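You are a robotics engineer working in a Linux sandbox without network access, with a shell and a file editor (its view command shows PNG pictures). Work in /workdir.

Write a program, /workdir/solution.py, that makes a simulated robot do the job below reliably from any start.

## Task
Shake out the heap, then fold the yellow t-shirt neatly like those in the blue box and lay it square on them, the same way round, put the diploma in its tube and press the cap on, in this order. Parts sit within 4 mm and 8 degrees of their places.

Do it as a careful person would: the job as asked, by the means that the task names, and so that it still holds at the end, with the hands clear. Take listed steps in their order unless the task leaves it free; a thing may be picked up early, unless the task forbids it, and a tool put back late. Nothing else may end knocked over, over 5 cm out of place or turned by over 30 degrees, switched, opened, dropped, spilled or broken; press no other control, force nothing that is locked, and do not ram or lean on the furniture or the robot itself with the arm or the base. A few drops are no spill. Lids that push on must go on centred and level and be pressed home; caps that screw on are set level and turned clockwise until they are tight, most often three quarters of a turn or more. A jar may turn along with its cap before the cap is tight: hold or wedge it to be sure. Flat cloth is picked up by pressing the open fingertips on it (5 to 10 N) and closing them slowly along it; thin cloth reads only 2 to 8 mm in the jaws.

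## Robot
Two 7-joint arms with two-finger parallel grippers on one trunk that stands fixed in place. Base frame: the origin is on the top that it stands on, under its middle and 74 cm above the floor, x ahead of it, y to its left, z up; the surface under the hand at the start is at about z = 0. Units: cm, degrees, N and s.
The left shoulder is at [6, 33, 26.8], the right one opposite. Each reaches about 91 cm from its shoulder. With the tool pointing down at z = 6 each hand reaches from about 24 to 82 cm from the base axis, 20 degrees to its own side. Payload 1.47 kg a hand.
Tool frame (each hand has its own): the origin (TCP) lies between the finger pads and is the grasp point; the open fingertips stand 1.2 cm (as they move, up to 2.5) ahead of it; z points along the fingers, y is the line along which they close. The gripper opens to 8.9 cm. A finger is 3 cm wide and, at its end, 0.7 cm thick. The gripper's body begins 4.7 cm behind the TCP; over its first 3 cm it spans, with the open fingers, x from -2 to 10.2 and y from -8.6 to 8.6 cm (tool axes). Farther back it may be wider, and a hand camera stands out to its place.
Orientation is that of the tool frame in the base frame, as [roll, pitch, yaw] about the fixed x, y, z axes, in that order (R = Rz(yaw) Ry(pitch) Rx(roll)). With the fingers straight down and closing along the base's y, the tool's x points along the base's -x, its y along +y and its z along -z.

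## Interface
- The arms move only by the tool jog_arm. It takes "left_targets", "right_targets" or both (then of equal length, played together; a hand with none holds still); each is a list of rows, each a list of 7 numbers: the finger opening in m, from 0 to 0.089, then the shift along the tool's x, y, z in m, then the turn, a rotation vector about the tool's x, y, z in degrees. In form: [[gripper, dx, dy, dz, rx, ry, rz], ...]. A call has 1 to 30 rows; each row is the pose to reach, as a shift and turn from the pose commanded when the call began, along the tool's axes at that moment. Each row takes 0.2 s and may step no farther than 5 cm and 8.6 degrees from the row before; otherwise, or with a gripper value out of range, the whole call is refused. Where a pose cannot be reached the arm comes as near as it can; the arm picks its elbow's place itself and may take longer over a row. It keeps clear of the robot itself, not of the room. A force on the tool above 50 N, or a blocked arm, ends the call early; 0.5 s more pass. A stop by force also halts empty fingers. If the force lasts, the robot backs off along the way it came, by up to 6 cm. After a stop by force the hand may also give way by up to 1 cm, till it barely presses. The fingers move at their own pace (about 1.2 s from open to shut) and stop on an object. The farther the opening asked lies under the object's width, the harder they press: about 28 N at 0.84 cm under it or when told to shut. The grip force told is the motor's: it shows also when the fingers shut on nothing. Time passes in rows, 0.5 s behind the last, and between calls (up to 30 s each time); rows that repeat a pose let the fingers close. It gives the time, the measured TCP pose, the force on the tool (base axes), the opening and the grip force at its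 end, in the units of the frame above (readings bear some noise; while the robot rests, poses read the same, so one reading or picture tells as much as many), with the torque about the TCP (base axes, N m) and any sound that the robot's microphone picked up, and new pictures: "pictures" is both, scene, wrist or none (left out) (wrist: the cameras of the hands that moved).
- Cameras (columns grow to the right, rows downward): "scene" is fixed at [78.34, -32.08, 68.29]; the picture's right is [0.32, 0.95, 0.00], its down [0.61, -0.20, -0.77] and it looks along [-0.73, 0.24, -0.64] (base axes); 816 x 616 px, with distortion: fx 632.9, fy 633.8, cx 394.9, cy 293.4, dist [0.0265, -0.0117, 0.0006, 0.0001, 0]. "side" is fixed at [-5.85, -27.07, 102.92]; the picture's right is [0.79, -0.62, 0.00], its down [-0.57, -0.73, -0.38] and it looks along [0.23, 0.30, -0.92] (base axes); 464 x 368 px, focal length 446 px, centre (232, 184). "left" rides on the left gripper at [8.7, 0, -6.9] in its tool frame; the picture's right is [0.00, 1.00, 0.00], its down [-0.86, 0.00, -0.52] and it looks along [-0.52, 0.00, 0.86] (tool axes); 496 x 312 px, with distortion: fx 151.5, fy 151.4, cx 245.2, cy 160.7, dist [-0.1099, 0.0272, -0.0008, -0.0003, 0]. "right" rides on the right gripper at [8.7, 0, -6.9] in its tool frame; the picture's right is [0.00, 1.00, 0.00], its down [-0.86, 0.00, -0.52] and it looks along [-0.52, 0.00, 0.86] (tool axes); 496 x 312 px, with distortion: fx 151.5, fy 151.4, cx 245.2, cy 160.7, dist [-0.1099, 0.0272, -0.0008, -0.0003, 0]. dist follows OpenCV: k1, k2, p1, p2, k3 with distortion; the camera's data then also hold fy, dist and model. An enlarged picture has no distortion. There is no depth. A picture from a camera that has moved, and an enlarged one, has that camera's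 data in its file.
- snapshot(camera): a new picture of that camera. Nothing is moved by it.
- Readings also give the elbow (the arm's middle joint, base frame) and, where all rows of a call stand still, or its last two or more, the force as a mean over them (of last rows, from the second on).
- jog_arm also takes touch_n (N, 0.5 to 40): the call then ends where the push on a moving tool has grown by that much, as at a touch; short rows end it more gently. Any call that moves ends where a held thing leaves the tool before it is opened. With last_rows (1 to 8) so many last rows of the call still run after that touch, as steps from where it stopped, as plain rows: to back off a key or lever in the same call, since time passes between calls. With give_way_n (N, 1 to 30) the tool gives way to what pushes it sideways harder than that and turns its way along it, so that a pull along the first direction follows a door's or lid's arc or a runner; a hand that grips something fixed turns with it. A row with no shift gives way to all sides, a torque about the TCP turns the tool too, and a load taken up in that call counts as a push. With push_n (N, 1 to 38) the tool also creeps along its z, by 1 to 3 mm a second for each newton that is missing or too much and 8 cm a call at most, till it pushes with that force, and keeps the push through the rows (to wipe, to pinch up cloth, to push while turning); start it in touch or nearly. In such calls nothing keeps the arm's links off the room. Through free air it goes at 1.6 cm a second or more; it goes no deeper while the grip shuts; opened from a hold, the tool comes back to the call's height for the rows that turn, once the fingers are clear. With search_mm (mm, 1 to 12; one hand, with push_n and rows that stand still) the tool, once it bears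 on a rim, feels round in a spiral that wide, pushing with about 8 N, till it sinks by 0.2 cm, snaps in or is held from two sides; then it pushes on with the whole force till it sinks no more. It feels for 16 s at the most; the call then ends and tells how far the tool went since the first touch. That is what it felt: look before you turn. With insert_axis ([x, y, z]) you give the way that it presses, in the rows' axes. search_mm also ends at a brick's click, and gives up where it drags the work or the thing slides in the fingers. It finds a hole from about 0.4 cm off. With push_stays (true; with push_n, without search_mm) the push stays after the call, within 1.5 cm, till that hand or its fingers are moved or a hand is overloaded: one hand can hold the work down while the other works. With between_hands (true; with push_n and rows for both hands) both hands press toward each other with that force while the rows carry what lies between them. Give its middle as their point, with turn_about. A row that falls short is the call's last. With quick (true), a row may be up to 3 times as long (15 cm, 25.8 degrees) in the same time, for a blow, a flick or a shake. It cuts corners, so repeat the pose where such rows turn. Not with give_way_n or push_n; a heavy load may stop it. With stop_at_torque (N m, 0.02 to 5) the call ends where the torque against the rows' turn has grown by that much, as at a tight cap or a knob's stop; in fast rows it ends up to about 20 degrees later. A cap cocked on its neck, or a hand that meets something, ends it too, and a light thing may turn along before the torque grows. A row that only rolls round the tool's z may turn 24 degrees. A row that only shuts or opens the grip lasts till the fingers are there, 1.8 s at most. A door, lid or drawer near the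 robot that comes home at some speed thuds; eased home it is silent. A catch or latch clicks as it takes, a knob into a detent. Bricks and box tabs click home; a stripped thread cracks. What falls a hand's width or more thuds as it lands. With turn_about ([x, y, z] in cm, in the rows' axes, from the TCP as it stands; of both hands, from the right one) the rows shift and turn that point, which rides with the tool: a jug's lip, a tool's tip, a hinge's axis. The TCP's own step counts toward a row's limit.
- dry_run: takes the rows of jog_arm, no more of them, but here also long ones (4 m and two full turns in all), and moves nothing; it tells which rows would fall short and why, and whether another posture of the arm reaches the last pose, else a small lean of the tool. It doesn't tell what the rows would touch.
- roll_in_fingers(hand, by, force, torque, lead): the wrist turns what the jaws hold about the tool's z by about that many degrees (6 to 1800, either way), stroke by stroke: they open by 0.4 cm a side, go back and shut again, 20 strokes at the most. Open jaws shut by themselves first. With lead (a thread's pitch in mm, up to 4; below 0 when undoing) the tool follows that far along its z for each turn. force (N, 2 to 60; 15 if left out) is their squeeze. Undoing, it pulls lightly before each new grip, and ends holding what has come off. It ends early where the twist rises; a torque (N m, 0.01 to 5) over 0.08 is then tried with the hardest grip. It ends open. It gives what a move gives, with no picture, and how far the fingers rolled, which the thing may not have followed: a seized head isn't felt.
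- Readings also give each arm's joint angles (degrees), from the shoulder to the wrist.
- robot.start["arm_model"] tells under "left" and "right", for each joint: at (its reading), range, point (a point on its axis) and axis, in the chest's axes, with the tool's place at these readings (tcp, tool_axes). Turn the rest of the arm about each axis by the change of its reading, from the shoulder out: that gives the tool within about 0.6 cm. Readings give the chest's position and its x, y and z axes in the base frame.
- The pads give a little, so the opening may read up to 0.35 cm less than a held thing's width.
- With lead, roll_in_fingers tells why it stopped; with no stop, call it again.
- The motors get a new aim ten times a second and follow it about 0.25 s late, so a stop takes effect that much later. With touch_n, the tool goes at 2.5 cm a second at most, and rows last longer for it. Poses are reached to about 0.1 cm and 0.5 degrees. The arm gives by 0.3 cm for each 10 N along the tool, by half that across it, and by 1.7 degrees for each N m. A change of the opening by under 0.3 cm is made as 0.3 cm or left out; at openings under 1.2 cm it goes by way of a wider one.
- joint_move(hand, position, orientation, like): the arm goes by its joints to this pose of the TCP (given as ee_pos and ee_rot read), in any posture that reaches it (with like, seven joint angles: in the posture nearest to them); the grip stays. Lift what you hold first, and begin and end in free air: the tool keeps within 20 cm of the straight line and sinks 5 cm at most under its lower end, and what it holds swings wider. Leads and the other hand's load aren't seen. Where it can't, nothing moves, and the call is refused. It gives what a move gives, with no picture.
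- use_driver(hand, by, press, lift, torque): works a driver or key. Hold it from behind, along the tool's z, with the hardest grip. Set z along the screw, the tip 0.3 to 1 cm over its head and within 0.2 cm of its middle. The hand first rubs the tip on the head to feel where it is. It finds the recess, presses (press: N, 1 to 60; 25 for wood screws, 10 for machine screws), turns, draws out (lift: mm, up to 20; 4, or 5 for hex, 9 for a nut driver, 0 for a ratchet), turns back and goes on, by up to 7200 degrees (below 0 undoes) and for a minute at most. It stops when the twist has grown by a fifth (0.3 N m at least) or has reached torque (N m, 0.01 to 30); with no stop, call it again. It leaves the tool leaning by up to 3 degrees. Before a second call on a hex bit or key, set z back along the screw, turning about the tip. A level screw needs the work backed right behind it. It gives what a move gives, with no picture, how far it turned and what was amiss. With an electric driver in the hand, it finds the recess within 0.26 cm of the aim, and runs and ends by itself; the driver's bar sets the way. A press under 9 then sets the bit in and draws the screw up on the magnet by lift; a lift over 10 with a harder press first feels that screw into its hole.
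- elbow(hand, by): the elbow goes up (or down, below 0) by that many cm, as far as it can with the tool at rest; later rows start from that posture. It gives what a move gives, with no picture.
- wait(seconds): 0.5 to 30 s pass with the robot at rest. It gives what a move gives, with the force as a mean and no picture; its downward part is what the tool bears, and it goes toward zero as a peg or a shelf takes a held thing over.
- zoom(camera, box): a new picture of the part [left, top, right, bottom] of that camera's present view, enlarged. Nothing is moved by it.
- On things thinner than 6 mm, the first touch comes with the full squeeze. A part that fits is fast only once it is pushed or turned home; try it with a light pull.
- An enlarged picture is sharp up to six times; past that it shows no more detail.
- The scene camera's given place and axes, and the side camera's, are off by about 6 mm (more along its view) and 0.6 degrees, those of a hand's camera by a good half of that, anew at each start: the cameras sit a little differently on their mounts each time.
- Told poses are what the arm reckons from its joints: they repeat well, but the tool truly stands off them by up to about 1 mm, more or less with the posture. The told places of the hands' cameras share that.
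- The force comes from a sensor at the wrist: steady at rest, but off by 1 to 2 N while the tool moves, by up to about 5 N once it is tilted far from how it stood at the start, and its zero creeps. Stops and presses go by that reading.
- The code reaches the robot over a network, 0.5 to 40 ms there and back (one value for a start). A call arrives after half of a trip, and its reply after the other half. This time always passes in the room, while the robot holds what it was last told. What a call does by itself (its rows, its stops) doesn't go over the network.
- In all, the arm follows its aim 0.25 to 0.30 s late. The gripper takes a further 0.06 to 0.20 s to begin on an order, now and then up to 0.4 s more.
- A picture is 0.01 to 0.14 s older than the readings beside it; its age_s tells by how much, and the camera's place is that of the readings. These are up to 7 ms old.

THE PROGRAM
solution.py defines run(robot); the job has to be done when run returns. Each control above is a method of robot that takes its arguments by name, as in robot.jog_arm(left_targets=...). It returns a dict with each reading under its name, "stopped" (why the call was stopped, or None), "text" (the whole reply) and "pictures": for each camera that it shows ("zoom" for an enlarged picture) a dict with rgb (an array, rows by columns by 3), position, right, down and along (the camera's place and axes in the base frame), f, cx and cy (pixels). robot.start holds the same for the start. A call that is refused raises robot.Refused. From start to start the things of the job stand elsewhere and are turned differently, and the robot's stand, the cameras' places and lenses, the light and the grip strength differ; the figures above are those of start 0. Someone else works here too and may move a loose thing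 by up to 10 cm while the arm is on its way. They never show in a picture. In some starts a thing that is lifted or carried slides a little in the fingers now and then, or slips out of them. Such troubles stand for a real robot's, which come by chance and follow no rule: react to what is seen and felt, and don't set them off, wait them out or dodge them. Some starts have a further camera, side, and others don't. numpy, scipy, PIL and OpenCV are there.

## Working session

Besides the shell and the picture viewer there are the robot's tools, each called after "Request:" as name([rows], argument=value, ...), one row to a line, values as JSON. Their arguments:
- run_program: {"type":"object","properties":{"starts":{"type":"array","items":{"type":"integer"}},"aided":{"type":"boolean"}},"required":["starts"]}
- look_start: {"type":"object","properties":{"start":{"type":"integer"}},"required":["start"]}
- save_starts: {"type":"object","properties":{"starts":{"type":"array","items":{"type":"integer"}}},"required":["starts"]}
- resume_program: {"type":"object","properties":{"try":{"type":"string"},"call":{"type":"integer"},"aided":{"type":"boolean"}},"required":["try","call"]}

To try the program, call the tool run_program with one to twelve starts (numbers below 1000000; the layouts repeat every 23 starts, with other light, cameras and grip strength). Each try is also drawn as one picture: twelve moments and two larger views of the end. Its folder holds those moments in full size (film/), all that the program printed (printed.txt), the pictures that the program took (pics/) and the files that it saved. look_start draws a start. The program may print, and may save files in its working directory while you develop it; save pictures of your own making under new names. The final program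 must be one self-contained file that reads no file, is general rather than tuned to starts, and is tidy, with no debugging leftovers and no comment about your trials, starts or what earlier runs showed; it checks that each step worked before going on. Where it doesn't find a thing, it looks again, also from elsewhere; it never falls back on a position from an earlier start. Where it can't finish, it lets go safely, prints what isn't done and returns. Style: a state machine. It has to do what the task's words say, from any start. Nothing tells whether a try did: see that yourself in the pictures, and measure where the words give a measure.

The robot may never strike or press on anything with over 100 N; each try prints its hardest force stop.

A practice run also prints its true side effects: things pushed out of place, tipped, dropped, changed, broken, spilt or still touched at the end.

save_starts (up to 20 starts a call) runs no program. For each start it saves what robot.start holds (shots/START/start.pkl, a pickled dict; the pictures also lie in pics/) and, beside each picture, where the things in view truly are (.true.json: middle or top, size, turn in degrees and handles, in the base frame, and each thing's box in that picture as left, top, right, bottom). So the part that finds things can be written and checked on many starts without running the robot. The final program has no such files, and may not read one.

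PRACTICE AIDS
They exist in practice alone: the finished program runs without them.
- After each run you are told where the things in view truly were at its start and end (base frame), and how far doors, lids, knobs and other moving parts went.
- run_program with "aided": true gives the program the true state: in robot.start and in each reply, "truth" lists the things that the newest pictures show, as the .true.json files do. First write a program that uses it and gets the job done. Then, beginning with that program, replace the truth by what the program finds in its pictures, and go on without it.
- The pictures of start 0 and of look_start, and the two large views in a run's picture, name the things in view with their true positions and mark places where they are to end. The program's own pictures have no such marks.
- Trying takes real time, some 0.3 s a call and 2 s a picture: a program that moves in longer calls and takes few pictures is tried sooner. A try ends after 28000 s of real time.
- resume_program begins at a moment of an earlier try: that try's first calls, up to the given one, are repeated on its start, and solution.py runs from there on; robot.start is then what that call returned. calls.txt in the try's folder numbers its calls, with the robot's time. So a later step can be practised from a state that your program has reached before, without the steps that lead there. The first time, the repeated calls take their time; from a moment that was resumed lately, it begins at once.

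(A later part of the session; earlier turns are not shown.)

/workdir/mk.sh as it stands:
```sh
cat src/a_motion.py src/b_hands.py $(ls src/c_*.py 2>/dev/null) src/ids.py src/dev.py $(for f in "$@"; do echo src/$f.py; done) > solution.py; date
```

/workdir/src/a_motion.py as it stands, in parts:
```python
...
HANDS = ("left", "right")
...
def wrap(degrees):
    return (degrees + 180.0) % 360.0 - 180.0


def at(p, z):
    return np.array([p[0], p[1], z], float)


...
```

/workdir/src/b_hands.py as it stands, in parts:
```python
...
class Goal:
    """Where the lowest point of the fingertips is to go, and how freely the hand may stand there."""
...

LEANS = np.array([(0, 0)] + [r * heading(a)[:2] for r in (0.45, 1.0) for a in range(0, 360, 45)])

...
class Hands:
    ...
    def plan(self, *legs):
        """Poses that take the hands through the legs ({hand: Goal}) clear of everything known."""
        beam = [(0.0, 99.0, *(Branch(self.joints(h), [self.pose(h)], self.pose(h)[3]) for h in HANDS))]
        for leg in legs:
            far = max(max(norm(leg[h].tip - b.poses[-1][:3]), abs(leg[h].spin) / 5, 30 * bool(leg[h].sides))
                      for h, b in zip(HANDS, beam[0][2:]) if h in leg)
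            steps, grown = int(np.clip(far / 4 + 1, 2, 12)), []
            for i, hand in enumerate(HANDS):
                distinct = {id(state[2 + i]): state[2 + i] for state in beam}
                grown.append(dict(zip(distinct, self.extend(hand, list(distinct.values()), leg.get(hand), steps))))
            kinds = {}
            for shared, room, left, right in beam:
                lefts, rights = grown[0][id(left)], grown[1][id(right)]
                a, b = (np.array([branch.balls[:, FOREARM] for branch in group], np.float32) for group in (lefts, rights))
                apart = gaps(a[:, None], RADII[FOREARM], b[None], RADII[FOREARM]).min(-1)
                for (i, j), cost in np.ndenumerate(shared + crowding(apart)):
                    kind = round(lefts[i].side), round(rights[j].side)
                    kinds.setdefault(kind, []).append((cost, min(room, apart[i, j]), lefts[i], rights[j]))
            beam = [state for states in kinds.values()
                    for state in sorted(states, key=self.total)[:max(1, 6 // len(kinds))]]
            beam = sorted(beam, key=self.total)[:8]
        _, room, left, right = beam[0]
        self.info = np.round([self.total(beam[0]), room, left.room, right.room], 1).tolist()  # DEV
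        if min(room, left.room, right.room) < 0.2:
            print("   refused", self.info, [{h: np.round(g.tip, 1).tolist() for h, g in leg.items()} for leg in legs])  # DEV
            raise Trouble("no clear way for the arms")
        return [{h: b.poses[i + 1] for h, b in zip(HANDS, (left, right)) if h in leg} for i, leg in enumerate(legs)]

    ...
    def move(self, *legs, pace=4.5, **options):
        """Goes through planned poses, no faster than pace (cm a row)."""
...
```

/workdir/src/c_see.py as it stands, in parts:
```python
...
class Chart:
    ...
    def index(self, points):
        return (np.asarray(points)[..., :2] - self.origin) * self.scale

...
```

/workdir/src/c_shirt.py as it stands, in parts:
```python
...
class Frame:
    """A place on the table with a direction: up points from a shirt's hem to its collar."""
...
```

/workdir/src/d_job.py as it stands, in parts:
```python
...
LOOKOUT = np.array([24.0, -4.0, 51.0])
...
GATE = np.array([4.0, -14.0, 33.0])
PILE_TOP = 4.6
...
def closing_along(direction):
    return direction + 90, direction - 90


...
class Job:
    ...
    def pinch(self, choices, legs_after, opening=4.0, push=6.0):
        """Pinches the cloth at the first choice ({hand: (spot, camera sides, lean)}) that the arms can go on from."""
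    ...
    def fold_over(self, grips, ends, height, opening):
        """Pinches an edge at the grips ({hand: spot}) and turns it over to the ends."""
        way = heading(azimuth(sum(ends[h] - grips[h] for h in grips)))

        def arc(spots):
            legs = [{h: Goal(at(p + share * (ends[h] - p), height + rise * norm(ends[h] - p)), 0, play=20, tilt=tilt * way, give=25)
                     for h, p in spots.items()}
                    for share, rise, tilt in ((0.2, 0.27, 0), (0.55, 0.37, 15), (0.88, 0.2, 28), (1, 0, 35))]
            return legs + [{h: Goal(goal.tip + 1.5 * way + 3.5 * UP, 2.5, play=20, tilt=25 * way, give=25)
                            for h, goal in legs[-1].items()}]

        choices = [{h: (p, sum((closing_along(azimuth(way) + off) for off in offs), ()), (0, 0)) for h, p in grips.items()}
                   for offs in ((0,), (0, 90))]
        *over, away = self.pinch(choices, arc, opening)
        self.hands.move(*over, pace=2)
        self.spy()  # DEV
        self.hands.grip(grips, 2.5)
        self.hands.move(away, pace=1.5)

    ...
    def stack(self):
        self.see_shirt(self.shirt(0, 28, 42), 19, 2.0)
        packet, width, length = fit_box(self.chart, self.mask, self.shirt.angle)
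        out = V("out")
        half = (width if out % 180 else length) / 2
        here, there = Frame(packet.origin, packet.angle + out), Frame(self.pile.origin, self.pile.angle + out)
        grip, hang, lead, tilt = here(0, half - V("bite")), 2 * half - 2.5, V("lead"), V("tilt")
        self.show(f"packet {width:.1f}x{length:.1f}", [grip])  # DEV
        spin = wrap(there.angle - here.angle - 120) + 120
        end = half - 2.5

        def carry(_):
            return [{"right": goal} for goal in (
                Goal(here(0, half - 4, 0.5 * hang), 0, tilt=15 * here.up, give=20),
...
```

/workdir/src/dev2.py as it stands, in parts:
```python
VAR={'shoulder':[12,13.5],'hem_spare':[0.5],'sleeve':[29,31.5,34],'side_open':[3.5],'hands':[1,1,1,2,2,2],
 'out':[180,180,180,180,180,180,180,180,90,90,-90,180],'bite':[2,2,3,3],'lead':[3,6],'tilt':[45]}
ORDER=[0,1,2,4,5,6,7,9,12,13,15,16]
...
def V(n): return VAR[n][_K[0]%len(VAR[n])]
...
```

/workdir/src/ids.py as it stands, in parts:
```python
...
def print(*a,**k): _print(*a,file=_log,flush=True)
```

```bash
cd /workdir && cat fake.py src/ids.py src/e7.py src/x2.py && sh mk.sh d_job dev2 && time python fake2.py 0
```

```text
import sys,pickle,builtins,numpy as np
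from scipy.spatial.transform import Rotation
import runpy
S=runpy.run_path('solution.py');G=S['run'].__globals__;G['print']=builtins.print
class Fake:
    class Refused(Exception):pass
    def __init__(s,k):
        s.start=pickle.load(open(f'/workdir/shots/{k}/start.pkl','rb'));s.t=0
        s.a={h:G['Arm'](s.start,h) for h in G['HANDS']};s.q={h:np.radians([s.start[h+'_joint angles']]) for h in s.a};s.w={h:8.9 for h in s.a}
    def reply(s,extra=''):
        d={'stopped':None,'clock':s.t,'extra':extra,'text':''}
        for h in s.a:
            p,R=s.a[h].forward(s.q[h])[:2]
            d.update({h+'_ee_pos':p[0].tolist(),h+'_ee_rot':Rotation.from_matrix(R[0]).as_euler('xyz',degrees=True).tolist(),h+'_force':np.degrees(s.q[h][0]).round().astype(int).tolist(),h+'_width':s.w[h],h+'_grasp_force':0,h+'_joint angles':np.degrees(s.q[h][0]).tolist()})
        return d
    def jog_arm(s,left_targets=None,right_targets=None,**kw):
        T={h:t for h,t in(('left',left_targets),('right',right_targets)) if t}
        P={h:s.a[h].forward(s.q[h])[:2] for h in T};worst={}
        for i in range(len(next(iter(T.values())))):
            s.t+=.2
            for h in T:
                r=np.array(T[h][i]);p,R=P[h];s.w[h]=r[0]*100
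                s.q[h],e=s.a[h].follow(s.q[h],p+R@r[1:4]*100,R@Rotation.from_rotvec(r[4:],degrees=True).as_matrix(),3)
                worst['miss'+h[0]]=min(worst.get('miss'+h[0],99),2.3-e[0])
            B={h:s.a[h].balls(s.q[h],s.w[h]) for h in s.a}
            for h in T: worst[h]=min(worst.get(h,99),G['clearance'](B[h],G['THINGS'])[0])
            worst['arms']=min(worst.get('arms',99),G['gaps'](B['left'],G['RADII'],B['right'],G['RADII'])[0])
        s.t+=.5
        return s.reply(' '.join(f'!!{k}={v:.1f}' for k,v in worst.items() if v<2))
    def joint_move(s,hand,position,orientation,like):
        s.q[hand]=np.radians([like]);s.t+=4;return s.reply()
    def snapshot(s,camera): return {'pictures':{camera:None}}
    def zoom(s,**k): return {'pictures':{'zoom':None}}
    def wait(s,seconds): return s.reply()
for k in sys.argv[1:]:
    builtins.print('---',k);G['run'](Fake(int(k)))
IDS={(78.3, -32.1): 0, (79.7, -27.4): 1, (128.7, -49.6): 2, (-55.2, -55.2): 3, (92.0, 44.0): 4, (72.3, 17.7): 5, (80.8, -35.8): 6, (75.9, 27.2): 7, (96.3, 46.3): 8, (91.3, -15.3): 9, (-47.8, -64.4): 10, (-53.0, -30.1): 11, (83.8, -27.0): 12, (87.3, 18.8): 13, (-16.3, -57.4): 14, (81.9, -14.4): 15, (74.3, -39.6): 16, (-46.8, -31.3): 17, (-37.7, -47.1): 18, (78.1, 13.7): 19, (-43.8, -35.8): 20, (-59.7, -29.5): 21, (81.2, 48.4): 22, (103.7, 33.2): 23, (81.3, -32.2): 24, (73.9, -18.0): 25, (104.0, -41.8): 26, (-58.4, -52.6): 27, (85.8, -28.2): 28, (83.2, -28.6): 29, (69.8, 15.9): 30, (127.2, -55.7): 31, (-54.0, -48.7): 32, (91.4, 47.7): 33, (94.7, -42.2): 34, (75.9, 28.4): 35, (63.4, 37.5): 36, (-40.1, -36.4): 37, (81.1, -29.4): 38, (94.1, 56.4): 39}
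def which(robot): return None if 'scene' not in robot.start.get('pictures',{}) else IDS.get(tuple(np.round(robot.start['pictures']['scene']['position'][:2],1).tolist()))

_log=open('log.txt','w')
_print=print
def print(*a,**k): _print(*a,file=_log,flush=True)
def view(g,c,z,side,t=15,via=()):
    R=lean(side+180,t)@upright(side);tip=at(c,z)-R@CAMERA_IN_TOOL+FINGERTIP*R[:,2]
    g.go(*via,{'right':Goal(tip,OPEN,sides=(side,),tilt=-t*heading(side),give=0)})
def R(p,z,o=None,side=None): return {'right':Goal(at(p,z),o,sides=() if side is None else (side,),give=0)}
def things(r):
    for t in r.get('truth',[]):
        if 't-shirt'!=t['name'][7:] and 'towel' not in t['name'] and 'board' not in t['name']: print('   T',{k:v for k,v in t.items() if k!='box'})
def close(g,p,z,sides):
    for s in sides:
        g.go(R(p,z+5,OPEN,s));g.robot.zoom(camera='right',box=[165,110,325,211])
def run(robot):
    g=Hands(robot);g.things=THINGS;k=which(robot)
    g.repose('left',np.array([44,22,28,-30,0,0,3]));g.repose('right',np.array([30,-20,32,30,0,0,8.9]))
    view(g,(21,0),50,90);robot.snapshot(camera='right');robot.zoom(camera='right',box=[108,30,388,206])
    gate=[{'right':Goal(np.array([4,-14,33.]),sides=(100,),play=30)}]
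    view(g,(-23,-15),42,150,22,gate);things(robot.snapshot(camera='right'));robot.zoom(camera='right',box=[128,60,368,211])
    view(g,(34,-17),44,20,22,gate);things(robot.snapshot(camera='right'));robot.zoom(camera='right',box=[128,30,368,181])
    T,D,C=(41,-9.9),(41,-18.4),(41,-26.9)
    close(g,T,16.3,(120,-60));close(g,D,15.4,(-60,120))
    g.things=THINGS[10:]
    g.go(R(D,20,4.5,-90),R(D,15.4-1.6-.6*(k%2)))
    g.grip(['right'],[2.3,2.1,1.9][k%3],after=2,pictures='both')
    g.go(R(D,20),pace=1.5);g.go(R(D,34),R(T,34),R(T,30.5),pictures='both');things(g.last);robot.zoom(camera='right',box=[165,50,325,151])
    g.go(R(T,26),pace=1,touch_n=3);g.go(R(T,16.7),pace=2);g.grip(['right'],4.5);g.go(R(T,22),pictures='both');things(g.last)
    g.things=THINGS[:5]
    g.go(R(C,22,OPEN));close(g,C,5,(-150,30));things(robot.snapshot(camera='right'))
    g.go(R(C,6,6,0),R(C,1.0));g.grip(['right'],[3.4,0][k//6%2],after=2,pictures='both')
    g.things=THINGS[10:]
    off=np.array([.1,.1])*(k%4)
    g.go(R(C,21),R(T+off,21),R(T+off,17.6),pictures='both');things(g.last)
    g.go(R(T+off,14),pace=.3,touch_n=3)
    g.play({'right':[g.pose('right')]*10},push_n=26,search_mm=5,pictures='both') if k%2 else g.play({'right':[g.pose('right')]*10},push_n=26,pictures='both')
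    print(g.last['text']);things(g.last)
    g.grip(['right'],6.5);g.go(R(T,21));g.grip(['right'],1.5);things(robot.snapshot(camera='right'))
    g.go(R(T,18));g.go(R(T,15),pace=.3,touch_n=3)
    g.play({'right':[g.pose('right')]*8},push_n=30);print(g.last['text'])
    g.go(R(T,22,OPEN),pictures='both');things(g.last)
THINGS=np.array([(41,y,z,r) for y,r in((-9.9,2.4),(-18.4,1.7)) for z in(2,5,8,11,14.5)]+[(34,y,2,5.5) for y in(24,30,36)],float)
def both(az): return (az+90,az-90)
def pinch(g,grips,legs,over=9,n=6,w=4.0,high=22):
    """grips: hand -> (point, sides, tilt)"""
    way=g.plan({h:Goal(at(p,high),w,sides=s,tilt=t,play=20) for h,(p,s,t) in grips.items()},
               {h:Goal(at(p,p[2]+.4),tilt=t,level=.5,play=20) for h,(p,s,t) in grips.items()},*legs)
    g.move(*way[:2])
    g.grip(grips,0,before=3,push_n=n,pictures='wrist')
    return way[2:]
def look(g,c=(21,2),z=50):
    R=lean(270,15)@upright(90);tip=at(c,z)-R@CAMERA_IN_TOOL+FINGERTIP*R[:,2]
    g.go({h:Goal(at(g.tip(h),24)+[max(0,14-g.tip(h)[0]),0,0]) for h in HANDS},
         {'left':Goal(np.array([44,24,28.]),sides=(-30,30,-90)),'right':Goal(tip,OPEN,sides=(90,),tilt=(0,-15),give=0)})
    truth(g.robot,'right');g.robot.zoom(camera='right',box=[108,30,388,206]);g.robot.snapshot(camera='left')
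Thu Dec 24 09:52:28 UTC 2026
--- 0
VAR 0 {'shoulder': 12, 'hem_spare': 0.5, 'sleeve': 29, 'side_open': 3.5, 'hands': 1, 'out': 180, 'bite': 2, 'lead': 3, 'tilt': 45}
[4.0|0] survey l:[44.0,22.0,28.0] [-30,0,0] F[16,-16,0,121,0,75,-14] w8.90   
[8.0|0] survey r:[30.0,-20.0,32.0] [30,0,0] F[28,-40,0,132,0,88,-2] w8.90   
[10.5|0] look r:[24.0,-10.0,40.2] [90,0,-15] F[50,-43,-5,124,7,88,-43] w8.90 [0.3, 24.2, 99.0, 3.3]  
[13.4|0] look r:[28.1,-18.5,32.7] [20,-21,-8] F[23,-65,9,149,5,74,8] w8.90 [0.5, 24.6, 99.0, 3.3]  
[18.3|0] look r:[-20.0,-16.3,30.7] [150,19,-11] F[85,-72,31,145,46,87,-46] w8.90 [1.3, 29.3, 99.0, 2.6]  
   site Frame(origin=array([ 16.4236191 , -22.31851653,   0.        ]), angle=75) Frame(origin=array([-23.47980752, -11.41583995,   0.        ]), angle=np.float64(117.17118620454545)) [16.9459392  20.93517363] dict_values([array([40.91708821, -9.76023554, 16.3       ]), array([ 40.91708821, -18.38523554,  15.4       ]), array([ 40.66708821, -26.63523554,   2.5       ])])
[21.6|1] look r:[24.0,-10.0,40.2] [90,0,-15] F[53,-43,-6,124,6,88,-42] w8.90 [0.8, 24.2, 99.0, 2.6]  
   SHOW heap 282 down
[25.5|1] pinch l:[11.7,-3.5,0.8] [24,15,7] F[19,8,55,151,23,24,76] w4.00 r:[22.6,-20.4,0.8] [185,16,2] F[87,-25,-65,167,-25,43,-138] w4.00 [5.4, 6.6, 2.3, 3.1]  
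[26.8|1] pinch l:[11.7,-3.5,0.8] [24,15,7] F[19,8,55,151,23,24,76] w0.30 r:[22.6,-20.4,0.8] [185,16,2] F[87,-25,-65,167,-25,43,-138] w0.30   
[29.3|1] hold_up l:[29.2,2.2,38.0] [-16,0,0] F[17,-19,29,104,9,92,28] w0.30 r:[24.0,-17.1,38.0] [138,0,0] F[65,-45,-12,123,-9,101,-83] w0.30   
[31.8|1] hold_up l:[31.6,11.2,38.0] [-16,0,0] F[15,-27,18,112,8,94,15] w0.30 MISS4.7 r:[21.6,-26.1,38.0] [138,0,0] F[62,-59,-14,128,-13,110,-88] w0.30 MISS4.7 [0.3, 15.2, 2.6, 3.3]  
[33.9|1] shake l:[31.4,10.3,38.0] [-16,0,0] F[15,-26,19,111,8,94,16] w0.30 r:[21.9,-25.2,38.0] [138,0,0] F[62,-58,-14,128,-12,109,-87] w0.30   
[37.2|2] drag_down l:[18.3,11.7,9.4] [-16,16,-5] F[24,-26,28,157,23,63,18] w0.30 r:[10.4,-17.9,9.4] [138,-12,11] F[76,-56,19,176,3,69,-54] w0.30 [2.7, 17.8, 3.3, 3.3]  
[37.9|2] drag_down l:[18.3,11.7,9.4] [-16,16,-5] F[24,-26,28,157,23,63,18] w4.00 r:[10.4,-17.9,9.4] [138,-12,11] F[76,-56,19,176,3,69,-54] w4.00   
[40.8|2] look l:[44.0,22.0,28.0] [-30,0,0] F[10,-16,5,121,2,75,-15] w4.00 r:[24.0,-10.0,40.2] [90,0,-15] F[50,-43,-5,124,7,88,-43] w8.90 [1.2, 9.5, 2.7, 3.3]  
   SHOW hem 0.21 445 down
[45.3|2] pinch l:[29.5,6.8,0.4] [-64,0,0] F[24,3,23,153,-3,24,-13] w4.00 r:[23.1,-19.2,0.4] [212,0,0] F[76,-30,-54,176,-49,32,-142] w4.00 [1.1, 10.4, 3.3, 3.2]  
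[46.6|2] pinch l:[29.5,6.8,0.4] [-64,0,0] F[24,3,23,153,-3,24,-13] w0.30 r:[23.1,-19.2,0.4] [212,0,0] F[76,-30,-54,176,-49,32,-142] w0.30   
[49.3|2] hold_up l:[29.8,4.5,44.0] [-65,0,0] F[23,-16,21,93,6,102,-20] w0.30 r:[23.4,-19.4,44.0] [211,0,0] F[83,-46,-19,111,-15,113,-147] w0.30   
[50.0|2] hold_up l:[30.1,5.4,44.0] [-65,0,0] F[23,-17,20,94,6,102,-22] w0.30 MISS4.7 r:[23.2,-20.3,44.0] [211,0,0] F[82,-48,-19,111,-15,114,-147] w0.30 MISS4.7 [0.0, 15.9, 3.3, 3.3]  
[51.3|2] shake l:[29.8,4.4,44.0] [-65,0,0] F[23,-16,21,93,6,102,-20] w0.30 r:[23.4,-19.4,44.0] [211,0,0] F[83,-46,-19,111,-15,113,-147] w0.30   
[55.8|3] drag_down l:[17.5,8.8,8.4] [-65,7,-15] F[28,-17,37,151,11,60,-9] w0.30 r:[11.1,-15.0,8.4] [211,16,-4] F[79,-56,-31,177,-11,60,-143] w0.30 [2.7, 8.5, 3.2, 3.3]  
[56.5|3] drag_down l:[17.5,8.8,8.4] [-65,7,-15] F[28,-17,37,151,11,60,-9] w4.00 r:[11.1,-15.0,8.4] [211,16,-4] F[79,-56,-31,177,-11,60,-143] w4.00   
[61.4|3] look l:[44.0,22.0,28.0] [-90,0,0] F[17,-16,-1,121,0,75,-74] w4.00 r:[24.0,-10.0,40.2] [90,0,-15] F[51,-43,-5,124,7,88,-43] w8.90 [1.7, 3.3, 3.2, 3.2]  
   SHOW top 0.08 627 down
[65.9|4] pinch l:[34.5,9.3,17.3] [-83,0,0] F[25,-17,15,139,5,57,-47] w4.00 r:[25.0,-15.6,20.8] [-65,0,-4] F[6,-54,26,154,25,76,81] w4.00 [5.4, 2.7, 2.3, 3.2]  
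[68.6|4] pinch l:[30.7,4.2,0.4] [-80,0,0] F[26,8,22,148,-7,25,-25] w4.00 r:[25.4,-17.8,0.8] [-127,10,13] F[-37,-28,85,157,35,49,142] w4.00   
[69.9|4] pinch l:[30.7,4.2,0.4] [-80,0,0] F[26,8,22,148,-7,25,-25] w0.30 r:[25.4,-17.8,0.8] [-127,10,13] F[-37,-28,85,157,35,49,142] w0.30   
[72.4|4] hold_up l:[29.3,2.5,42.0] [-81,0,0] F[25,-15,22,96,6,99,-34] w0.30 r:[23.9,-17.4,42.0] [-128,0,0] F[-11,-48,23,114,18,111,140] w0.30   
[73.1|4] hold_up l:[29.5,3.4,42.0] [-81,0,0] F[24,-16,21,97,6,99,-35] w0.30 MISS4.7 r:[23.7,-18.3,42.0] [-128,0,0] F[-11,-49,22,114,18,111,139] w0.30 MISS4.7 [0.0, 9.7, 3.3, 3.3]  
[76.8|5] spread l:[5.5,-21.5,39.6] [9,12,23] F[5,-17,68,98,35,71,77] w0.30 r:[26.3,-27.0,39.2] [-38,3,10] F[18,-42,4,120,-5,108,58] w0.30 [16.9, 3.1, 2.6, 3.0]  
[82.3|5] spread l:[15.2,14.8,1.6] [9,13,-7] F[19,-22,43,168,32,46,41] w0.30 r:[36.0,9.2,1.4] [-38,10,13] F[28,41,32,96,-21,66,106] w0.30   
[83.0|5] spread l:[15.2,14.8,1.6] [9,13,-7] F[19,-22,43,168,32,46,41] w3.00 r:[36.0,9.2,1.4] [-38,10,13] F[28,41,32,96,-21,66,106] w3.00   !!right=1.9
[84.3|5] spread l:[15.6,16.2,5.4] [9,12,-11] F[19,-31,41,166,27,60,44] w0.30 r:[36.4,10.6,5.5] [-38,6,24] F[39,47,28,78,-25,86,110] w0.30   
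[89.2|5] look l:[44.0,22.0,28.2] [30,-8,14] F[0,-26,8,132,18,65,30] w0.30 r:[24.0,-10.0,40.2] [90,0,-15] F[24,-44,9,123,19,92,-57] w8.90 [66.0, 0.3, 1.5, 3.2]  !!left=1.6 !!arms=-0.5
   SHOW side 0.09 1208 down
[91.9|6] pinch l:[43.3,1.1,0.8] [74,5,16] F[-4,26,39,130,-1,25,106] w3.50 r:[32.0,-23.3,0.4] [74,0,0] F[9,-9,12,168,5,21,-57] w3.50 [20.1, 7.1, 3.3, 2.6]  
[93.2|6] pinch l:[43.3,1.1,0.8] [74,5,16] F[-4,26,39,130,-1,25,106] w0.30 r:[32.0,-23.3,0.4] [74,0,0] F[9,-9,12,168,5,21,-57] w0.30   
[96.3|6] fold_over l:[28.5,5.5,1.1] [74,-10,3] F[10,-1,41,159,-22,14,146] w0.30 r:[22.0,-20.4,1.6] [74,-12,22] F[16,-26,52,173,0,38,-11] w0.30   
[97.0|6] fold_over r:[22.0,-20.4,1.6] [74,-12,22] F[16,-26,52,173,0,38,-11] w2.50 l:[28.5,5.5,1.1] [74,-10,3] F[10,-1,41,159,-22,14,146] w2.50   
[98.3|6] fold_over l:[27.0,5.9,5.3] [74,-24,7] F[15,-21,46,170,-22,7,157] w2.50 r:[20.5,-20.0,5.2] [74,-2,19] F[24,-33,38,170,8,52,-26] w2.50   
[101.4|6] look l:[44.0,22.0,28.0] [30,0,0] F[32,-17,-13,121,-4,75,50] w2.50 r:[24.0,-10.0,40.2] [90,0,-15] F[28,-43,7,123,17,91,-55] w8.90 [3.3, 5.0, 2.4, 3.2]  
   SHOW side 2.08 943 down
[104.9|7] pinch l:[7.0,11.7,1.1] [74,16,-5] F[51,-19,29,171,38,41,120] w3.50 r:[2.2,-16.8,2.0] [74,32,17] F[12,-23,64,166,47,67,-41] w3.50 [42.3, 2.7, 2.7, 1.4]  !!right=1.2
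[106.2|7] pinch l:[7.0,11.7,1.1] [74,16,-5] F[51,-19,29,171,38,41,120] w0.30 r:[2.2,-16.8,2.0] [74,32,17] F[12,-23,64,166,47,67,-41] w0.30   !!right=1.9
[109.7|7] fold_over l:[23.5,6.9,1.3] [74,34,-10] F[30,18,14,131,13,63,110] w0.30 r:[15.2,-20.5,1.3] [74,34,-10] F[0,-12,25,169,32,56,-77] w0.30   
[110.4|7] fold_over r:[15.2,-20.5,1.3] [74,34,-10] F[0,-12,25,169,32,56,-77] w2.50 l:[23.5,6.9,1.3] [74,34,-10] F[30,18,14,131,13,63,110] w2.50   
[111.7|7] fold_over l:[25.0,6.5,5.3] [74,24,-7] F[31,6,15,136,12,60,112] w2.50 r:[16.6,-21.0,5.3] [74,24,-7] F[4,-34,25,172,32,65,-72] w2.50   
[114.4|7] look l:[44.0,22.0,28.0] [30,0,0] F[27,-16,-9,121,-3,75,49] w2.50 r:[24.0,-10.0,40.2] [90,0,-15] F[10,-46,16,122,25,96,-64] w8.90 [1.0, 7.2, 3.3, 3.2]  
   SHOW strip 17.8x38.8 681 down
[117.9|8] pinch r:[15.3,-21.1,1.8] [163,14,8] F[35,-30,13,177,16,49,-129] w5.00 [4.6, 6.6, 99.0, 3.2]  
[119.2|8] pinch r:[15.3,-21.1,1.8] [163,14,8] F[35,-30,13,177,16,49,-129] w0.30   
[124.1|8] fold_over r:[24.0,6.7,2.8] [163,10,33] F[43,42,30,94,-20,86,-82] w0.30   
[124.8|8] fold_over r:[24.0,6.7,2.8] [163,10,33] F[43,42,30,94,-20,86,-82] w2.50   
[126.1|8] fold_over r:[24.5,8.1,6.8] [163,7,24] F[39,32,33,102,-18,78,-83] w2.50   
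[129.6|8] look r:[25.3,-0.7,31.2] [90,0,-15] F[21,-35,24,131,26,73,-54] w8.90 [0.8, 6.5, 99.0, 3.3]  
   SHOW packet 17.5x21.3 358 down
   refused [584.5, 15.7, 99.0, -2.9] [{'right': [21.2, -3.8, 13.0]}, {'right': [21.2, -3.8, 0.4]}, {'right': [21.7, -1.9, 9.4]}, {'right': [23.4, 3.9, 22.8]}, {'right': [24.0, -4.0, 33.0]}, {'right': [4.0, -14.0, 33.0]}, {'right': [-23.5, -11.4, 29.4]}, {'right': [-29.7, 0.7, 25.4]}, {'right': [-28.3, -1.9, 20.4]}, {'right': [-24.7, -9.0, 13.6]}, {'right': [-19.8, -18.7, 5.6]}, {'right': [-17.9, -22.2, 8.6]}]
   refused [587.6, 15.7, 99.0, -2.9] [{'right': [21.2, -3.8, 21.0]}, {'right': [21.2, -3.8, 0.4]}, {'right': [21.7, -1.9, 9.4]}, {'right': [23.4, 3.9, 22.8]}, {'right': [24.0, -4.0, 33.0]}, {'right': [4.0, -14.0, 33.0]}, {'right': [-23.5, -11.4, 29.4]}, {'right': [-29.7, 0.7, 25.4]}, {'right': [-28.3, -1.9, 20.4]}, {'right': [-24.7, -9.0, 13.6]}, {'right': [-19.8, -18.7, 5.6]}, {'right': [-17.9, -22.2, 8.6]}]
EXC Trouble('no clear way for the arms') [('stack', 960), ('pinch', 785), ('first_that_works', 662)]
Trouble('no clear way for the arms')
real	0m10.048s
user	0m9.915s
sys	0m0.195s
```

View /workdir/start0/pics/000_scene.png

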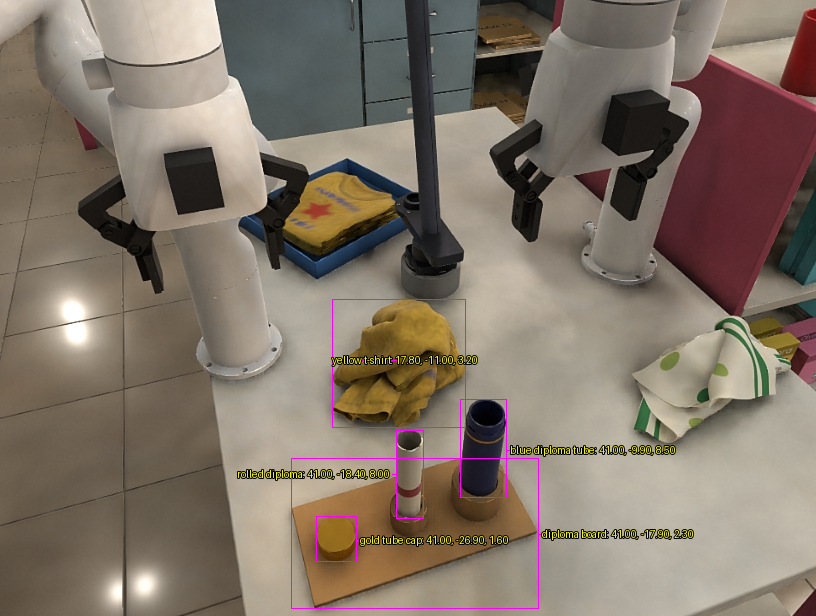

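```bash
cd /workdir && python - <<'E'
import re
s=open('src/b_hands.py').read()
s=s.replace("""            beam = sorted(beam, key=self.total)[:8]
""","""            beam = sorted(beam, key=self.total)[:8]
            if DEBUG_PLAN: print('      leg', {h: (np.round(beam[0][2+HANDS.index(h)].poses[-1],0).tolist(), np.degrees(beam[0][2+HANDS.index(h)].q).round().tolist(), round(beam[0][2+HANDS.index(h)].room,1)) for h in leg}, round(beam[0][1],1))  # DEV
""")
s=s.replace("LEANS = np","DEBUG_PLAN = __import__('os').environ.get('DP')  # DEV\nLEANS = np")
open('src/b_hands.py','w').write(s)
E
sh mk.sh d_job dev2; DP=1 python fake2.py 0 | tail -17 | cut -c1-220
```

```text
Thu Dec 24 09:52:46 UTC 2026
      leg {'right': ([-18.0, -22.0, 11.0, 207.0, 3.0, -49.0, 4.0], [135.0, -106.0, 96.0, 167.0, 60.0, 74.0, -58.0], np.float64(-2.9))} 15.7
   refused [584.5, 15.7, 99.0, -2.9] [{'right': [21.2, -3.8, 13.0]}, {'right': [21.2, -3.8, 0.4]}, {'right': [21.7, -1.9, 9.4]}, {'right': [23.4, 3.9, 22.8]}, {'right': [24.0, -4.0, 33.0]}, {'right': [4.0, -14.0, 33.0]},
      leg {'right': ([21.0, -4.0, 21.0, 164.0, 0.0, 0.0, 6.0], [37.0, -30.0, 22.0, 142.0, 12.0, 67.0, -112.0], np.float64(3.3))} 17.7
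      leg {'right': ([21.0, -4.0, 0.0, 164.0, 0.0, 0.0, 6.0], [31.0, -1.0, 31.0, 158.0, 1.0, 23.0, -102.0], np.float64(3.3))} 17.7
      leg {'right': ([22.0, -2.0, 10.0, 164.0, -4.0, -14.0, 0.0], [40.0, -25.0, 26.0, 164.0, 29.0, 27.0, -124.0], np.float64(3.3))} 17.7
      leg {'right': ([23.0, 4.0, 23.0, 164.0, 0.0, 0.0, 0.0], [29.0, -15.0, 33.0, 126.0, 9.0, 67.0, -107.0], np.float64(3.3))} 15.7
      leg {'right': ([24.0, -4.0, 33.0, 173.0, 0.0, 0.0, 0.0], [30.0, -29.0, 21.0, 121.0, 10.0, 86.0, -125.0], np.float64(3.3))} 15.7
      leg {'right': ([4.0, -14.0, 33.0, 186.0, 0.0, 0.0, 0.0], [45.0, -65.0, 22.0, 136.0, 20.0, 106.0, -125.0], np.float64(3.3))} 15.7
      leg {'right': ([-23.0, -11.0, 29.0, 207.0, 0.0, 0.0, 0.0], [50.0, -65.0, 53.0, 119.0, 48.0, 106.0, -111.0], np.float64(3.3))} 15.7
      leg {'right': ([-30.0, 1.0, 25.0, 207.0, 0.0, 0.0, 0.0], [26.0, -57.0, 74.0, 101.0, 55.0, 97.0, -109.0], np.float64(3.3))} 15.7
      leg {'right': ([-28.0, -2.0, 21.0, 207.0, 6.0, -12.0, 0.0], [46.0, -68.0, 68.0, 127.0, 65.0, 81.0, -113.0], np.float64(3.3))} 15.7
      leg {'right': ([-25.0, -9.0, 14.0, 207.0, 10.0, -20.0, 0.0], [70.0, -82.0, 71.0, 152.0, 78.0, 71.0, -112.0], np.float64(3.3))} 15.7
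      leg {'right': ([-20.0, -19.0, 6.0, 207.0, 3.0, -49.0, 0.0], [126.0, -104.0, 109.0, 166.0, 74.0, 65.0, -62.0], np.float64(-2.5))} 15.7
      leg {'right': ([-18.0, -22.0, 11.0, 207.0, 3.0, -49.0, 4.0], [135.0, -105.0, 96.0, 167.0, 59.0, 74.0, -58.0], np.float64(-2.9))} 15.7
   refused [587.6, 15.7, 99.0, -2.9] [{'right': [21.2, -3.8, 21.0]}, {'right': [21.2, -3.8, 0.4]}, {'right': [21.7, -1.9, 9.4]}, {'right': [23.4, 3.9, 22.8]}, {'right': [24.0, -4.0, 33.0]}, {'right': [4.0, -14.0, 33.0]},
EXC Trouble('no clear way for the arms') [('stack', 962), ('pinch', 787), ('first_that_works', 664)]
Trouble('no clear way for the arms')
```

```bash
cd /workdir && python - <<'E'
s=open('src/d_job.py').read()
a=s.index("        here, there = Frame(packet.origin")
b=s.index("        self.spy()  # DEV\n        self.hands.move(*way[:2], pace=2.5)")
s=s[:a]+'''        here, there = Frame(packet.origin, packet.angle + out), Frame(self.pile.origin, self.pile.angle - out)
        grip, hang, lead, tilt = here(0, half - V("bite")), 2 * half - 2.5, V("lead"), V("tilt")
        self.show(f"packet {width:.1f}x{length:.1f}", [grip])  # DEV
        spin = wrap(there.angle - here.angle + 180)
        end = half - 2.5

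        def carry(_):
            return [{"right": goal} for goal in (
                Goal(here(0, half - 4, 0.5 * hang), 0, tilt=15 * here.up, give=20),
                Goal(here(0, half - 10, hang + 4), play=20),
                Goal(at(LOOKOUT, GATE[2]), spin=0.3 * spin, play=20),
                Goal(GATE, spin=0.3 * spin, play=20),
                Goal(there(0, 0, PILE_TOP + hang + 6), spin=0.4 * spin, play=20),
                Goal(there(0, end - hang - lead, PILE_TOP + hang + 2), play=10),
                Goal(there(0, end - hang - lead + 3, PILE_TOP + hang - 3), tilt=0.3 * tilt * there.up, give=20),
                Goal(there(0, end - 0.5 * (hang + lead), PILE_TOP + 0.45 * hang + 0.5), tilt=0.7 * tilt * there.up, give=25),
                Goal(there(0, end, PILE_TOP + 1), tilt=tilt * there.up, give=30),
                Goal(there(0, end + 1, PILE_TOP + 7), 4, tilt=0.5 * tilt * there.up, give=30))]

        *way, away = self.pinch([{"right": (grip, closing_along(here.angle), (0, 0))}], carry, 2 * V("bite") + 2, 7)
'''+s[b:]
open('src/d_job.py','w').write(s)
s=open('src/dev2.py').read()
s=s.replace("'tilt':[45]","'tilt':[30]")
open('src/dev2.py','w').write(s)
E
sh mk.sh d_job dev2; python fake2.py 0 | tail -12 | cut -c1-220; python fake2.py 1f 2 4f 5 6f 7 9 12 13f 15 16 | grep -E '^---|!!|refused|EXC|RESULT' | cut -c1-200
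```

```text
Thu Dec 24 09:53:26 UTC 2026
   SHOW strip 17.8x38.8 681 down
[117.9|8] pinch r:[15.3,-21.1,1.8] [163,14,8] F[35,-30,13,177,16,49,-129] w5.00 [4.6, 6.6, 99.0, 3.2]  
[119.2|8] pinch r:[15.3,-21.1,1.8] [163,14,8] F[35,-30,13,177,16,49,-129] w0.30   
[124.1|8] fold_over r:[24.0,6.7,2.8] [163,10,33] F[43,42,30,94,-20,86,-82] w0.30   
[124.8|8] fold_over r:[24.0,6.7,2.8] [163,10,33] F[43,42,30,94,-20,86,-82] w2.50   
[126.1|8] fold_over r:[24.5,8.1,6.8] [163,7,24] F[39,32,33,102,-18,78,-83] w2.50   
[129.6|8] look r:[25.3,-0.7,31.2] [90,0,-15] F[21,-35,24,131,26,73,-54] w8.90 [0.8, 6.5, 99.0, 3.3]  
   SHOW packet 17.5x21.3 358 down
   refused [434.0, 15.7, 99.0, -4.2] [{'right': [21.2, -3.8, 13.0]}, {'right': [21.2, -3.8, 0.4]}, {'right': [21.7, -1.9, 9.4]}, {'right': [23.4, 3.9, 22.8]}, {'right': [24.0, -4.0, 33.0]}, {'right': [4.0, -14.0, 33.0]},
   refused [420.7, 15.7, 99.0, -4.1] [{'right': [21.2, -3.8, 21.0]}, {'right': [21.2, -3.8, 0.4]}, {'right': [21.7, -1.9, 9.4]}, {'right': [23.4, 3.9, 22.8]}, {'right': [24.0, -4.0, 33.0]}, {'right': [4.0, -14.0, 33.0]},
EXC Trouble('no clear way for the arms') [('stack', 962), ('pinch', 787), ('first_that_works', 664)]
Trouble('no clear way for the arms')
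--- 1f
   refused [145.8, 1.6, 2.5, -0.5] [{'left': [28.8, 0.6, 42.0], 'right': [11.8, -16.3, 42.0]}, {'left': [30.3, -10.5, 42.0], 'right': [7.2, -16.7, 42.0]}, {'left': [27.5, -27.4, 39.0], 'right': [4.3, 
EXC Trouble('no clear way for the arms') [('spread', 905), ('plan', 310)]
--- 2
[80.4|10] spread l:[14.2,14.4,1.6] [11,13,-6] F[25,-22,39,169,32,45,45] w3.00 r:[35.5,9.9,1.4] [-35,9,13] F[32,41,29,95,-20,66,104] w3.00   !!right=1.3
   refused [124.5, 0.2, 0.4, 3.3] [{'left': [14.5, 15.9, 13.0], 'right': [35.8, 11.4, 13.0]}, {'right': [24.0, -10.0, 39.8], 'left': [44.0, 22.0, 28.0]}]
   refused [138.9, -0.7, 3.0, 3.3] [{'left': [14.5, 15.9, 13.0], 'right': [35.8, 11.4, 13.0]}, {'right': [35.8, 11.4, 22.0], 'left': [14.5, 15.9, 22.0]}, {'right': [24.0, -10.0, 39.8], 'left': [44.0, 
   refused [237.7, -1.4, 0.4, 3.3] [{'left': [14.5, 15.9, 13.0], 'right': [35.8, 11.4, 13.0]}, {'right': [21.0, -9.2, 39.8], 'left': [44.0, 22.0, 28.0]}]
   refused [187.6, -1.3, 3.0, 3.3] [{'left': [14.5, 15.9, 13.0], 'right': [35.8, 11.4, 13.0]}, {'right': [35.8, 11.4, 22.0], 'left': [14.5, 15.9, 22.0]}, {'right': [21.0, -9.2, 39.8], 'left': [44.0, 2
EXC Trouble('no clear way for the arms') [('fold_sides', 913), ('see_shirt', 720), ('look', 714), ('first_that_works', 664)]
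--- 4f
   refused [87262.8, 1.0, -94.7, 1.0] [{'left': [28.9, 0.7, 42.0], 'right': [11.8, -16.4, 42.0]}, {'left': [30.4, -10.5, 42.0], 'right': [7.1, -16.8, 42.0]}, {'left': [27.6, -27.4, 39.0], 'right': [4.
EXC Trouble('no clear way for the arms') [('spread', 905), ('plan', 310)]
--- 5
[84.6|21] spread l:[15.2,14.8,1.6] [9,13,-7] F[21,-22,41,169,31,46,42] w3.00 r:[36.1,9.2,1.5] [-51,6,13] F[34,38,25,99,-19,62,120] w3.00   !!right=1.4
[90.6|21] look l:[44.0,22.0,28.2] [30,-8,14] F[0,-26,8,132,18,65,30] w0.30 r:[24.0,-10.0,40.2] [90,0,-15] F[27,-43,7,123,18,91,-55] w8.90 [66.7, 0.3, 1.0, 3.3]  !!left=1.0 !!arms=0.2
   refused [112.0, 0.1, 3.2, 2.8] [{'right': [10.9, -18.5, 13.0], 'left': [21.5, -21.2, 13.0]}, {'right': [10.9, -18.5, 0.9], 'left': [21.5, -21.2, 0.9]}, {'right': [12.3, -12.9, 10.2], 'left': [22.9,
[124.5|25] fold_over l:[28.7,6.3,3.1] [-15,19,40] F[39,4,-12,153,69,49,-48] w0.30 r:[18.0,9.1,3.0] [165,-1,28] F[46,37,37,103,-26,78,-70] w0.30   !!arms=0.3
[125.2|25] fold_over r:[18.0,9.1,3.0] [165,-1,28] F[46,37,37,103,-26,78,-70] w2.50 l:[28.7,6.3,3.1] [-15,19,40] F[39,4,-12,153,69,49,-48] w2.50   !!arms=0.3
[126.5|25] fold_over l:[29.0,7.8,7.1] [-25,17,28] F[40,-8,-11,154,47,45,-32] w2.50 r:[18.4,10.5,6.4] [165,3,13] F[34,25,44,115,-19,62,-77] w2.50   !!arms=0.3
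   refused [2950.2, 15.4, 99.0, -16.8] [{'right': [21.1, -3.6, 13.0]}, {'right': [21.1, -3.6, 0.4]}, {'right': [21.7, -1.7, 9.4]}, {'right': [23.5, 4.0, 22.8]}, {'right': [24.0, -4.0, 33.0]}, {'right'
   refused [2731.0, 15.4, 99.0, -15.8] [{'right': [21.1, -3.6, 21.0]}, {'right': [21.1, -3.6, 0.4]}, {'right': [21.7, -1.7, 9.4]}, {'right': [23.5, 4.0, 22.8]}, {'right': [24.0, -4.0, 33.0]}, {'right'
EXC Trouble('no clear way for the arms') [('stack', 962), ('pinch', 787), ('first_that_works', 664)]
--- 6f
   refused [308.1, 2.8, 2.7, -2.7] [{'left': [28.8, 0.6, 42.0], 'right': [11.8, -16.3, 42.0]}, {'left': [30.3, -10.5, 42.0], 'right': [7.2, -16.7, 42.0]}, {'left': [27.5, -27.4, 39.0], 'right': [4.3, 
EXC Trouble('no clear way for the arms') [('spread', 905), ('plan', 310)]
--- 7
[88.6|38] look l:[44.0,22.0,28.2] [30,-8,14] F[-3,-26,10,132,19,65,29] w0.30 r:[24.0,-10.0,40.2] [90,0,-15] F[27,-43,7,123,18,91,-55] w8.90 [48.2, 0.6, 1.4, 3.3]  !!left=1.4 !!arms=0.4
[103.7|39] pinch l:[6.4,11.7,1.1] [74,16,-4] F[51,-20,31,171,40,41,120] w3.50 r:[2.5,-16.2,2.0] [67,33,13] F[18,-20,55,168,47,64,-36] w3.50 [39.0, 2.1, 2.4, 2.0]  !!right=2.0
   refused [3146.7, 15.3, 99.0, -15.4] [{'right': [22.6, -3.4, 13.0]}, {'right': [22.6, -3.4, 0.4]}, {'right': [22.9, -2.5, 9.4]}, {'right': [24.5, 3.3, 22.8]}, {'right': [24.0, -4.0, 33.0]}, {'right'
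   refused [2900.1, 15.3, 99.0, -14.3] [{'right': [22.6, -3.4, 21.0]}, {'right': [22.6, -3.4, 0.4]}, {'right': [22.9, -2.5, 9.4]}, {'right': [24.5, 3.3, 22.8]}, {'right': [24.0, -4.0, 33.0]}, {'right'
EXC Trouble('no clear way for the arms') [('stack', 962), ('pinch', 787), ('first_that_works', 664)]
--- 9
[83.3|47] look l:[44.0,22.0,28.9] [30,9,35] F[-14,-10,8,119,35,87,17] w0.30 r:[24.0,-10.0,40.2] [90,0,-15] F[61,-44,-10,124,2,88,-37] w8.90 [31.2, 0.8, 3.2, 3.3]  !!arms=0.6
[104.0|49] fold_over l:[21.7,9.3,1.3] [74,34,-9] F[32,14,11,138,15,61,107] w0.30 r:[13.4,-21.7,1.3] [74,34,-9] F[46,-18,-28,174,15,52,-66] w0.30   !!missr=1.9
[112.2|49] pinch r:[16.7,-19.2,1.3] [174,16,-2] F[72,-33,-47,177,-20,42,-124] w5.00 [2.6, 7.9, 99.0, 2.8]  !!missr=2.0
   RESULT [-0.  -0.   0.1 16.9 20.9]
--- 12
[80.2|56] spread l:[15.1,14.8,1.6] [8,13,-7] F[20,-22,43,169,32,46,41] w3.00 r:[36.1,9.2,1.4] [-37,10,13] F[24,43,37,95,-25,68,108] w3.00   !!right=1.9
[86.2|56] look l:[44.0,22.0,28.2] [30,-8,14] F[-2,-26,9,132,19,65,30] w0.30 r:[24.0,-10.0,40.2] [90,0,-15] F[18,-44,12,123,22,94,-60] w8.90 [62.0, 0.4, 1.2, 3.2]  !!left=1.2 !!arms=0.3
[93.3|57] fold_over l:[30.8,8.1,1.5] [75,-28,-1] F[-30,-24,88,166,-28,1,164] w0.30 r:[20.6,-22.0,1.9] [75,-27,33] F[8,-32,84,171,2,46,5] w0.30   !!right=0.9
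[94.0|57] fold_over r:[20.6,-22.0,1.9] [75,-27,33] F[8,-32,84,171,2,46,5] w2.50 l:[30.8,8.1,1.5] [75,-28,-1] F[-30,-24,88,166,-28,1,164] w2.50   !!right=1.4
[95.3|57] fold_over l:[29.3,8.5,5.3] [75,-24,7] F[13,-21,41,172,-22,5,151] w2.50 r:[19.1,-21.6,5.9] [75,-18,31] F[25,-39,59,170,8,58,-10] w2.50   !!right=1.6
[148.7|60] stack r:[-17.9,-8.6,6.2] [-63,-2,23] F[18,-107,72,127,82,135,131] w4.00   !!right=1.6
[150.4|60] stack r:[-17.1,-8.2,11.7] [-63,2,1] F[30,-113,60,143,82,128,134] w4.00   !!right=1.8
   RESULT [-0.  -0.   0.1 17.  20.9]
--- 13f
[75.2|65] spread l:[23.2,7.3,-1.4] [-201,36,-92] F[65,115,37,0,-49,164,-144] w0.30 MISS14.4 r:[14.2,15.0,1.9] [-44,44,29] F[-86,-73,125,63,65,121,87] w0.30   !!missl=-71.2 !!left=-9.2 !!right=1.3 !!ar
[75.9|65] spread l:[23.2,7.3,-1.4] [-201,36,-92] F[65,115,37,0,-49,164,-144] w3.00 r:[14.2,15.0,1.9] [-44,44,29] F[-86,-73,125,63,65,121,87] w3.00   !!left=-9.1 !!right=2.0 !!arms=-3.8
[80.4|65] spread l:[22.5,4.4,-0.8] [-215,5,-98] F[77,115,33,0,-64,161,-157] w0.30 MISS17.3 r:[14.6,16.5,5.7] [-44,18,36] F[-75,-72,115,58,54,119,97] w0.30   !!missl=-61.5 !!left=-8.8 !!right=1.8 !!arm
   refused [36633.4, 14.7, -87.7, 2.8] [{'left': [22.5, 4.4, 13.0], 'right': [14.6, 16.5, 13.0]}, {'right': [24.0, -10.0, 39.8], 'left': [44.0, 22.0, 28.0]}]
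   refused [66902.4, 18.6, -101.5, 2.4] [{'left': [22.5, 4.4, 13.0], 'right': [14.6, 16.5, 13.0]}, {'right': [14.6, 16.5, 22.0], 'left': [22.5, 4.4, 22.0]}, {'right': [24.0, -10.0, 39.8], 'left': [44.
   refused [36633.3, 15.1, -87.7, 2.8] [{'left': [22.5, 4.4, 13.0], 'right': [14.6, 16.5, 13.0]}, {'right': [21.0, -9.2, 39.8], 'left': [44.0, 22.0, 28.0]}]
   refused [67013.3, 19.3, -101.7, 2.4] [{'left': [22.5, 4.4, 13.0], 'right': [14.6, 16.5, 13.0]}, {'right': [14.6, 16.5, 22.0], 'left': [22.5, 4.4, 22.0]}, {'right': [21.0, -9.2, 39.8], 'left': [44.0
EXC Trouble('no clear way for the arms') [('fold_sides', 913), ('see_shirt', 720), ('look', 714), ('first_that_works', 664)]
--- 15
[89.8|70] look l:[44.0,22.0,28.2] [30,-8,14] F[-3,-26,10,132,19,65,29] w0.30 r:[24.0,-10.0,40.2] [90,0,-15] F[28,-43,7,123,17,91,-55] w8.90 [49.7, 0.5, 2.0, 3.3]  !!arms=-0.3
[122.9|73] fold_over l:[29.5,6.1,2.9] [-24,19,38] F[27,6,0,151,66,48,-54] w0.30 r:[18.9,8.8,3.0] [166,-1,28] F[46,37,36,103,-26,77,-71] w0.30   !!arms=0.6
[123.6|73] fold_over r:[18.9,8.8,3.0] [166,-1,28] F[46,37,36,103,-26,77,-71] w2.50 l:[29.5,6.1,2.9] [-24,19,38] F[27,6,0,151,66,48,-54] w2.50   !!arms=0.6
[124.9|73] fold_over l:[29.9,7.6,7.2] [-14,16,30] F[28,-7,1,153,51,46,-26] w2.50 r:[19.2,10.3,6.7] [166,-3,18] F[42,26,39,111,-25,69,-72] w2.50   !!arms=0.8
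   RESULT [-0.  -0.   0.  16.9 21. ]
--- 16
   refused [224.0, -1.8, 2.8, 3.3] [{'left': [14.4, 16.5, 13.0], 'right': [37.6, 10.3, 13.0]}, {'right': [24.0, -10.0, 39.8], 'left': [44.0, 22.0, 28.0]}]
   refused [215.6, -1.6, 2.4, 3.3] [{'left': [14.4, 16.5, 13.0], 'right': [37.6, 10.3, 13.0]}, {'right': [37.6, 10.3, 22.0], 'left': [14.4, 16.5, 22.0]}, {'right': [24.0, -10.0, 39.8], 'left': [44.0, 
   refused [262.3, -2.3, 2.8, 3.3] [{'left': [14.4, 16.5, 13.0], 'right': [37.6, 10.3, 13.0]}, {'right': [21.0, -9.2, 39.8], 'left': [44.0, 22.0, 28.0]}]
   refused [252.5, -2.1, 2.4, 3.3] [{'left': [14.4, 16.5, 13.0], 'right': [37.6, 10.3, 13.0]}, {'right': [37.6, 10.3, 22.0], 'left': [14.4, 16.5, 22.0]}, {'right': [21.0, -9.2, 39.8], 'left': [44.0, 2
EXC Trouble('no clear way for the arms') [('fold_sides', 913), ('see_shirt', 720), ('look', 714), ('first_that_works', 664)]
```

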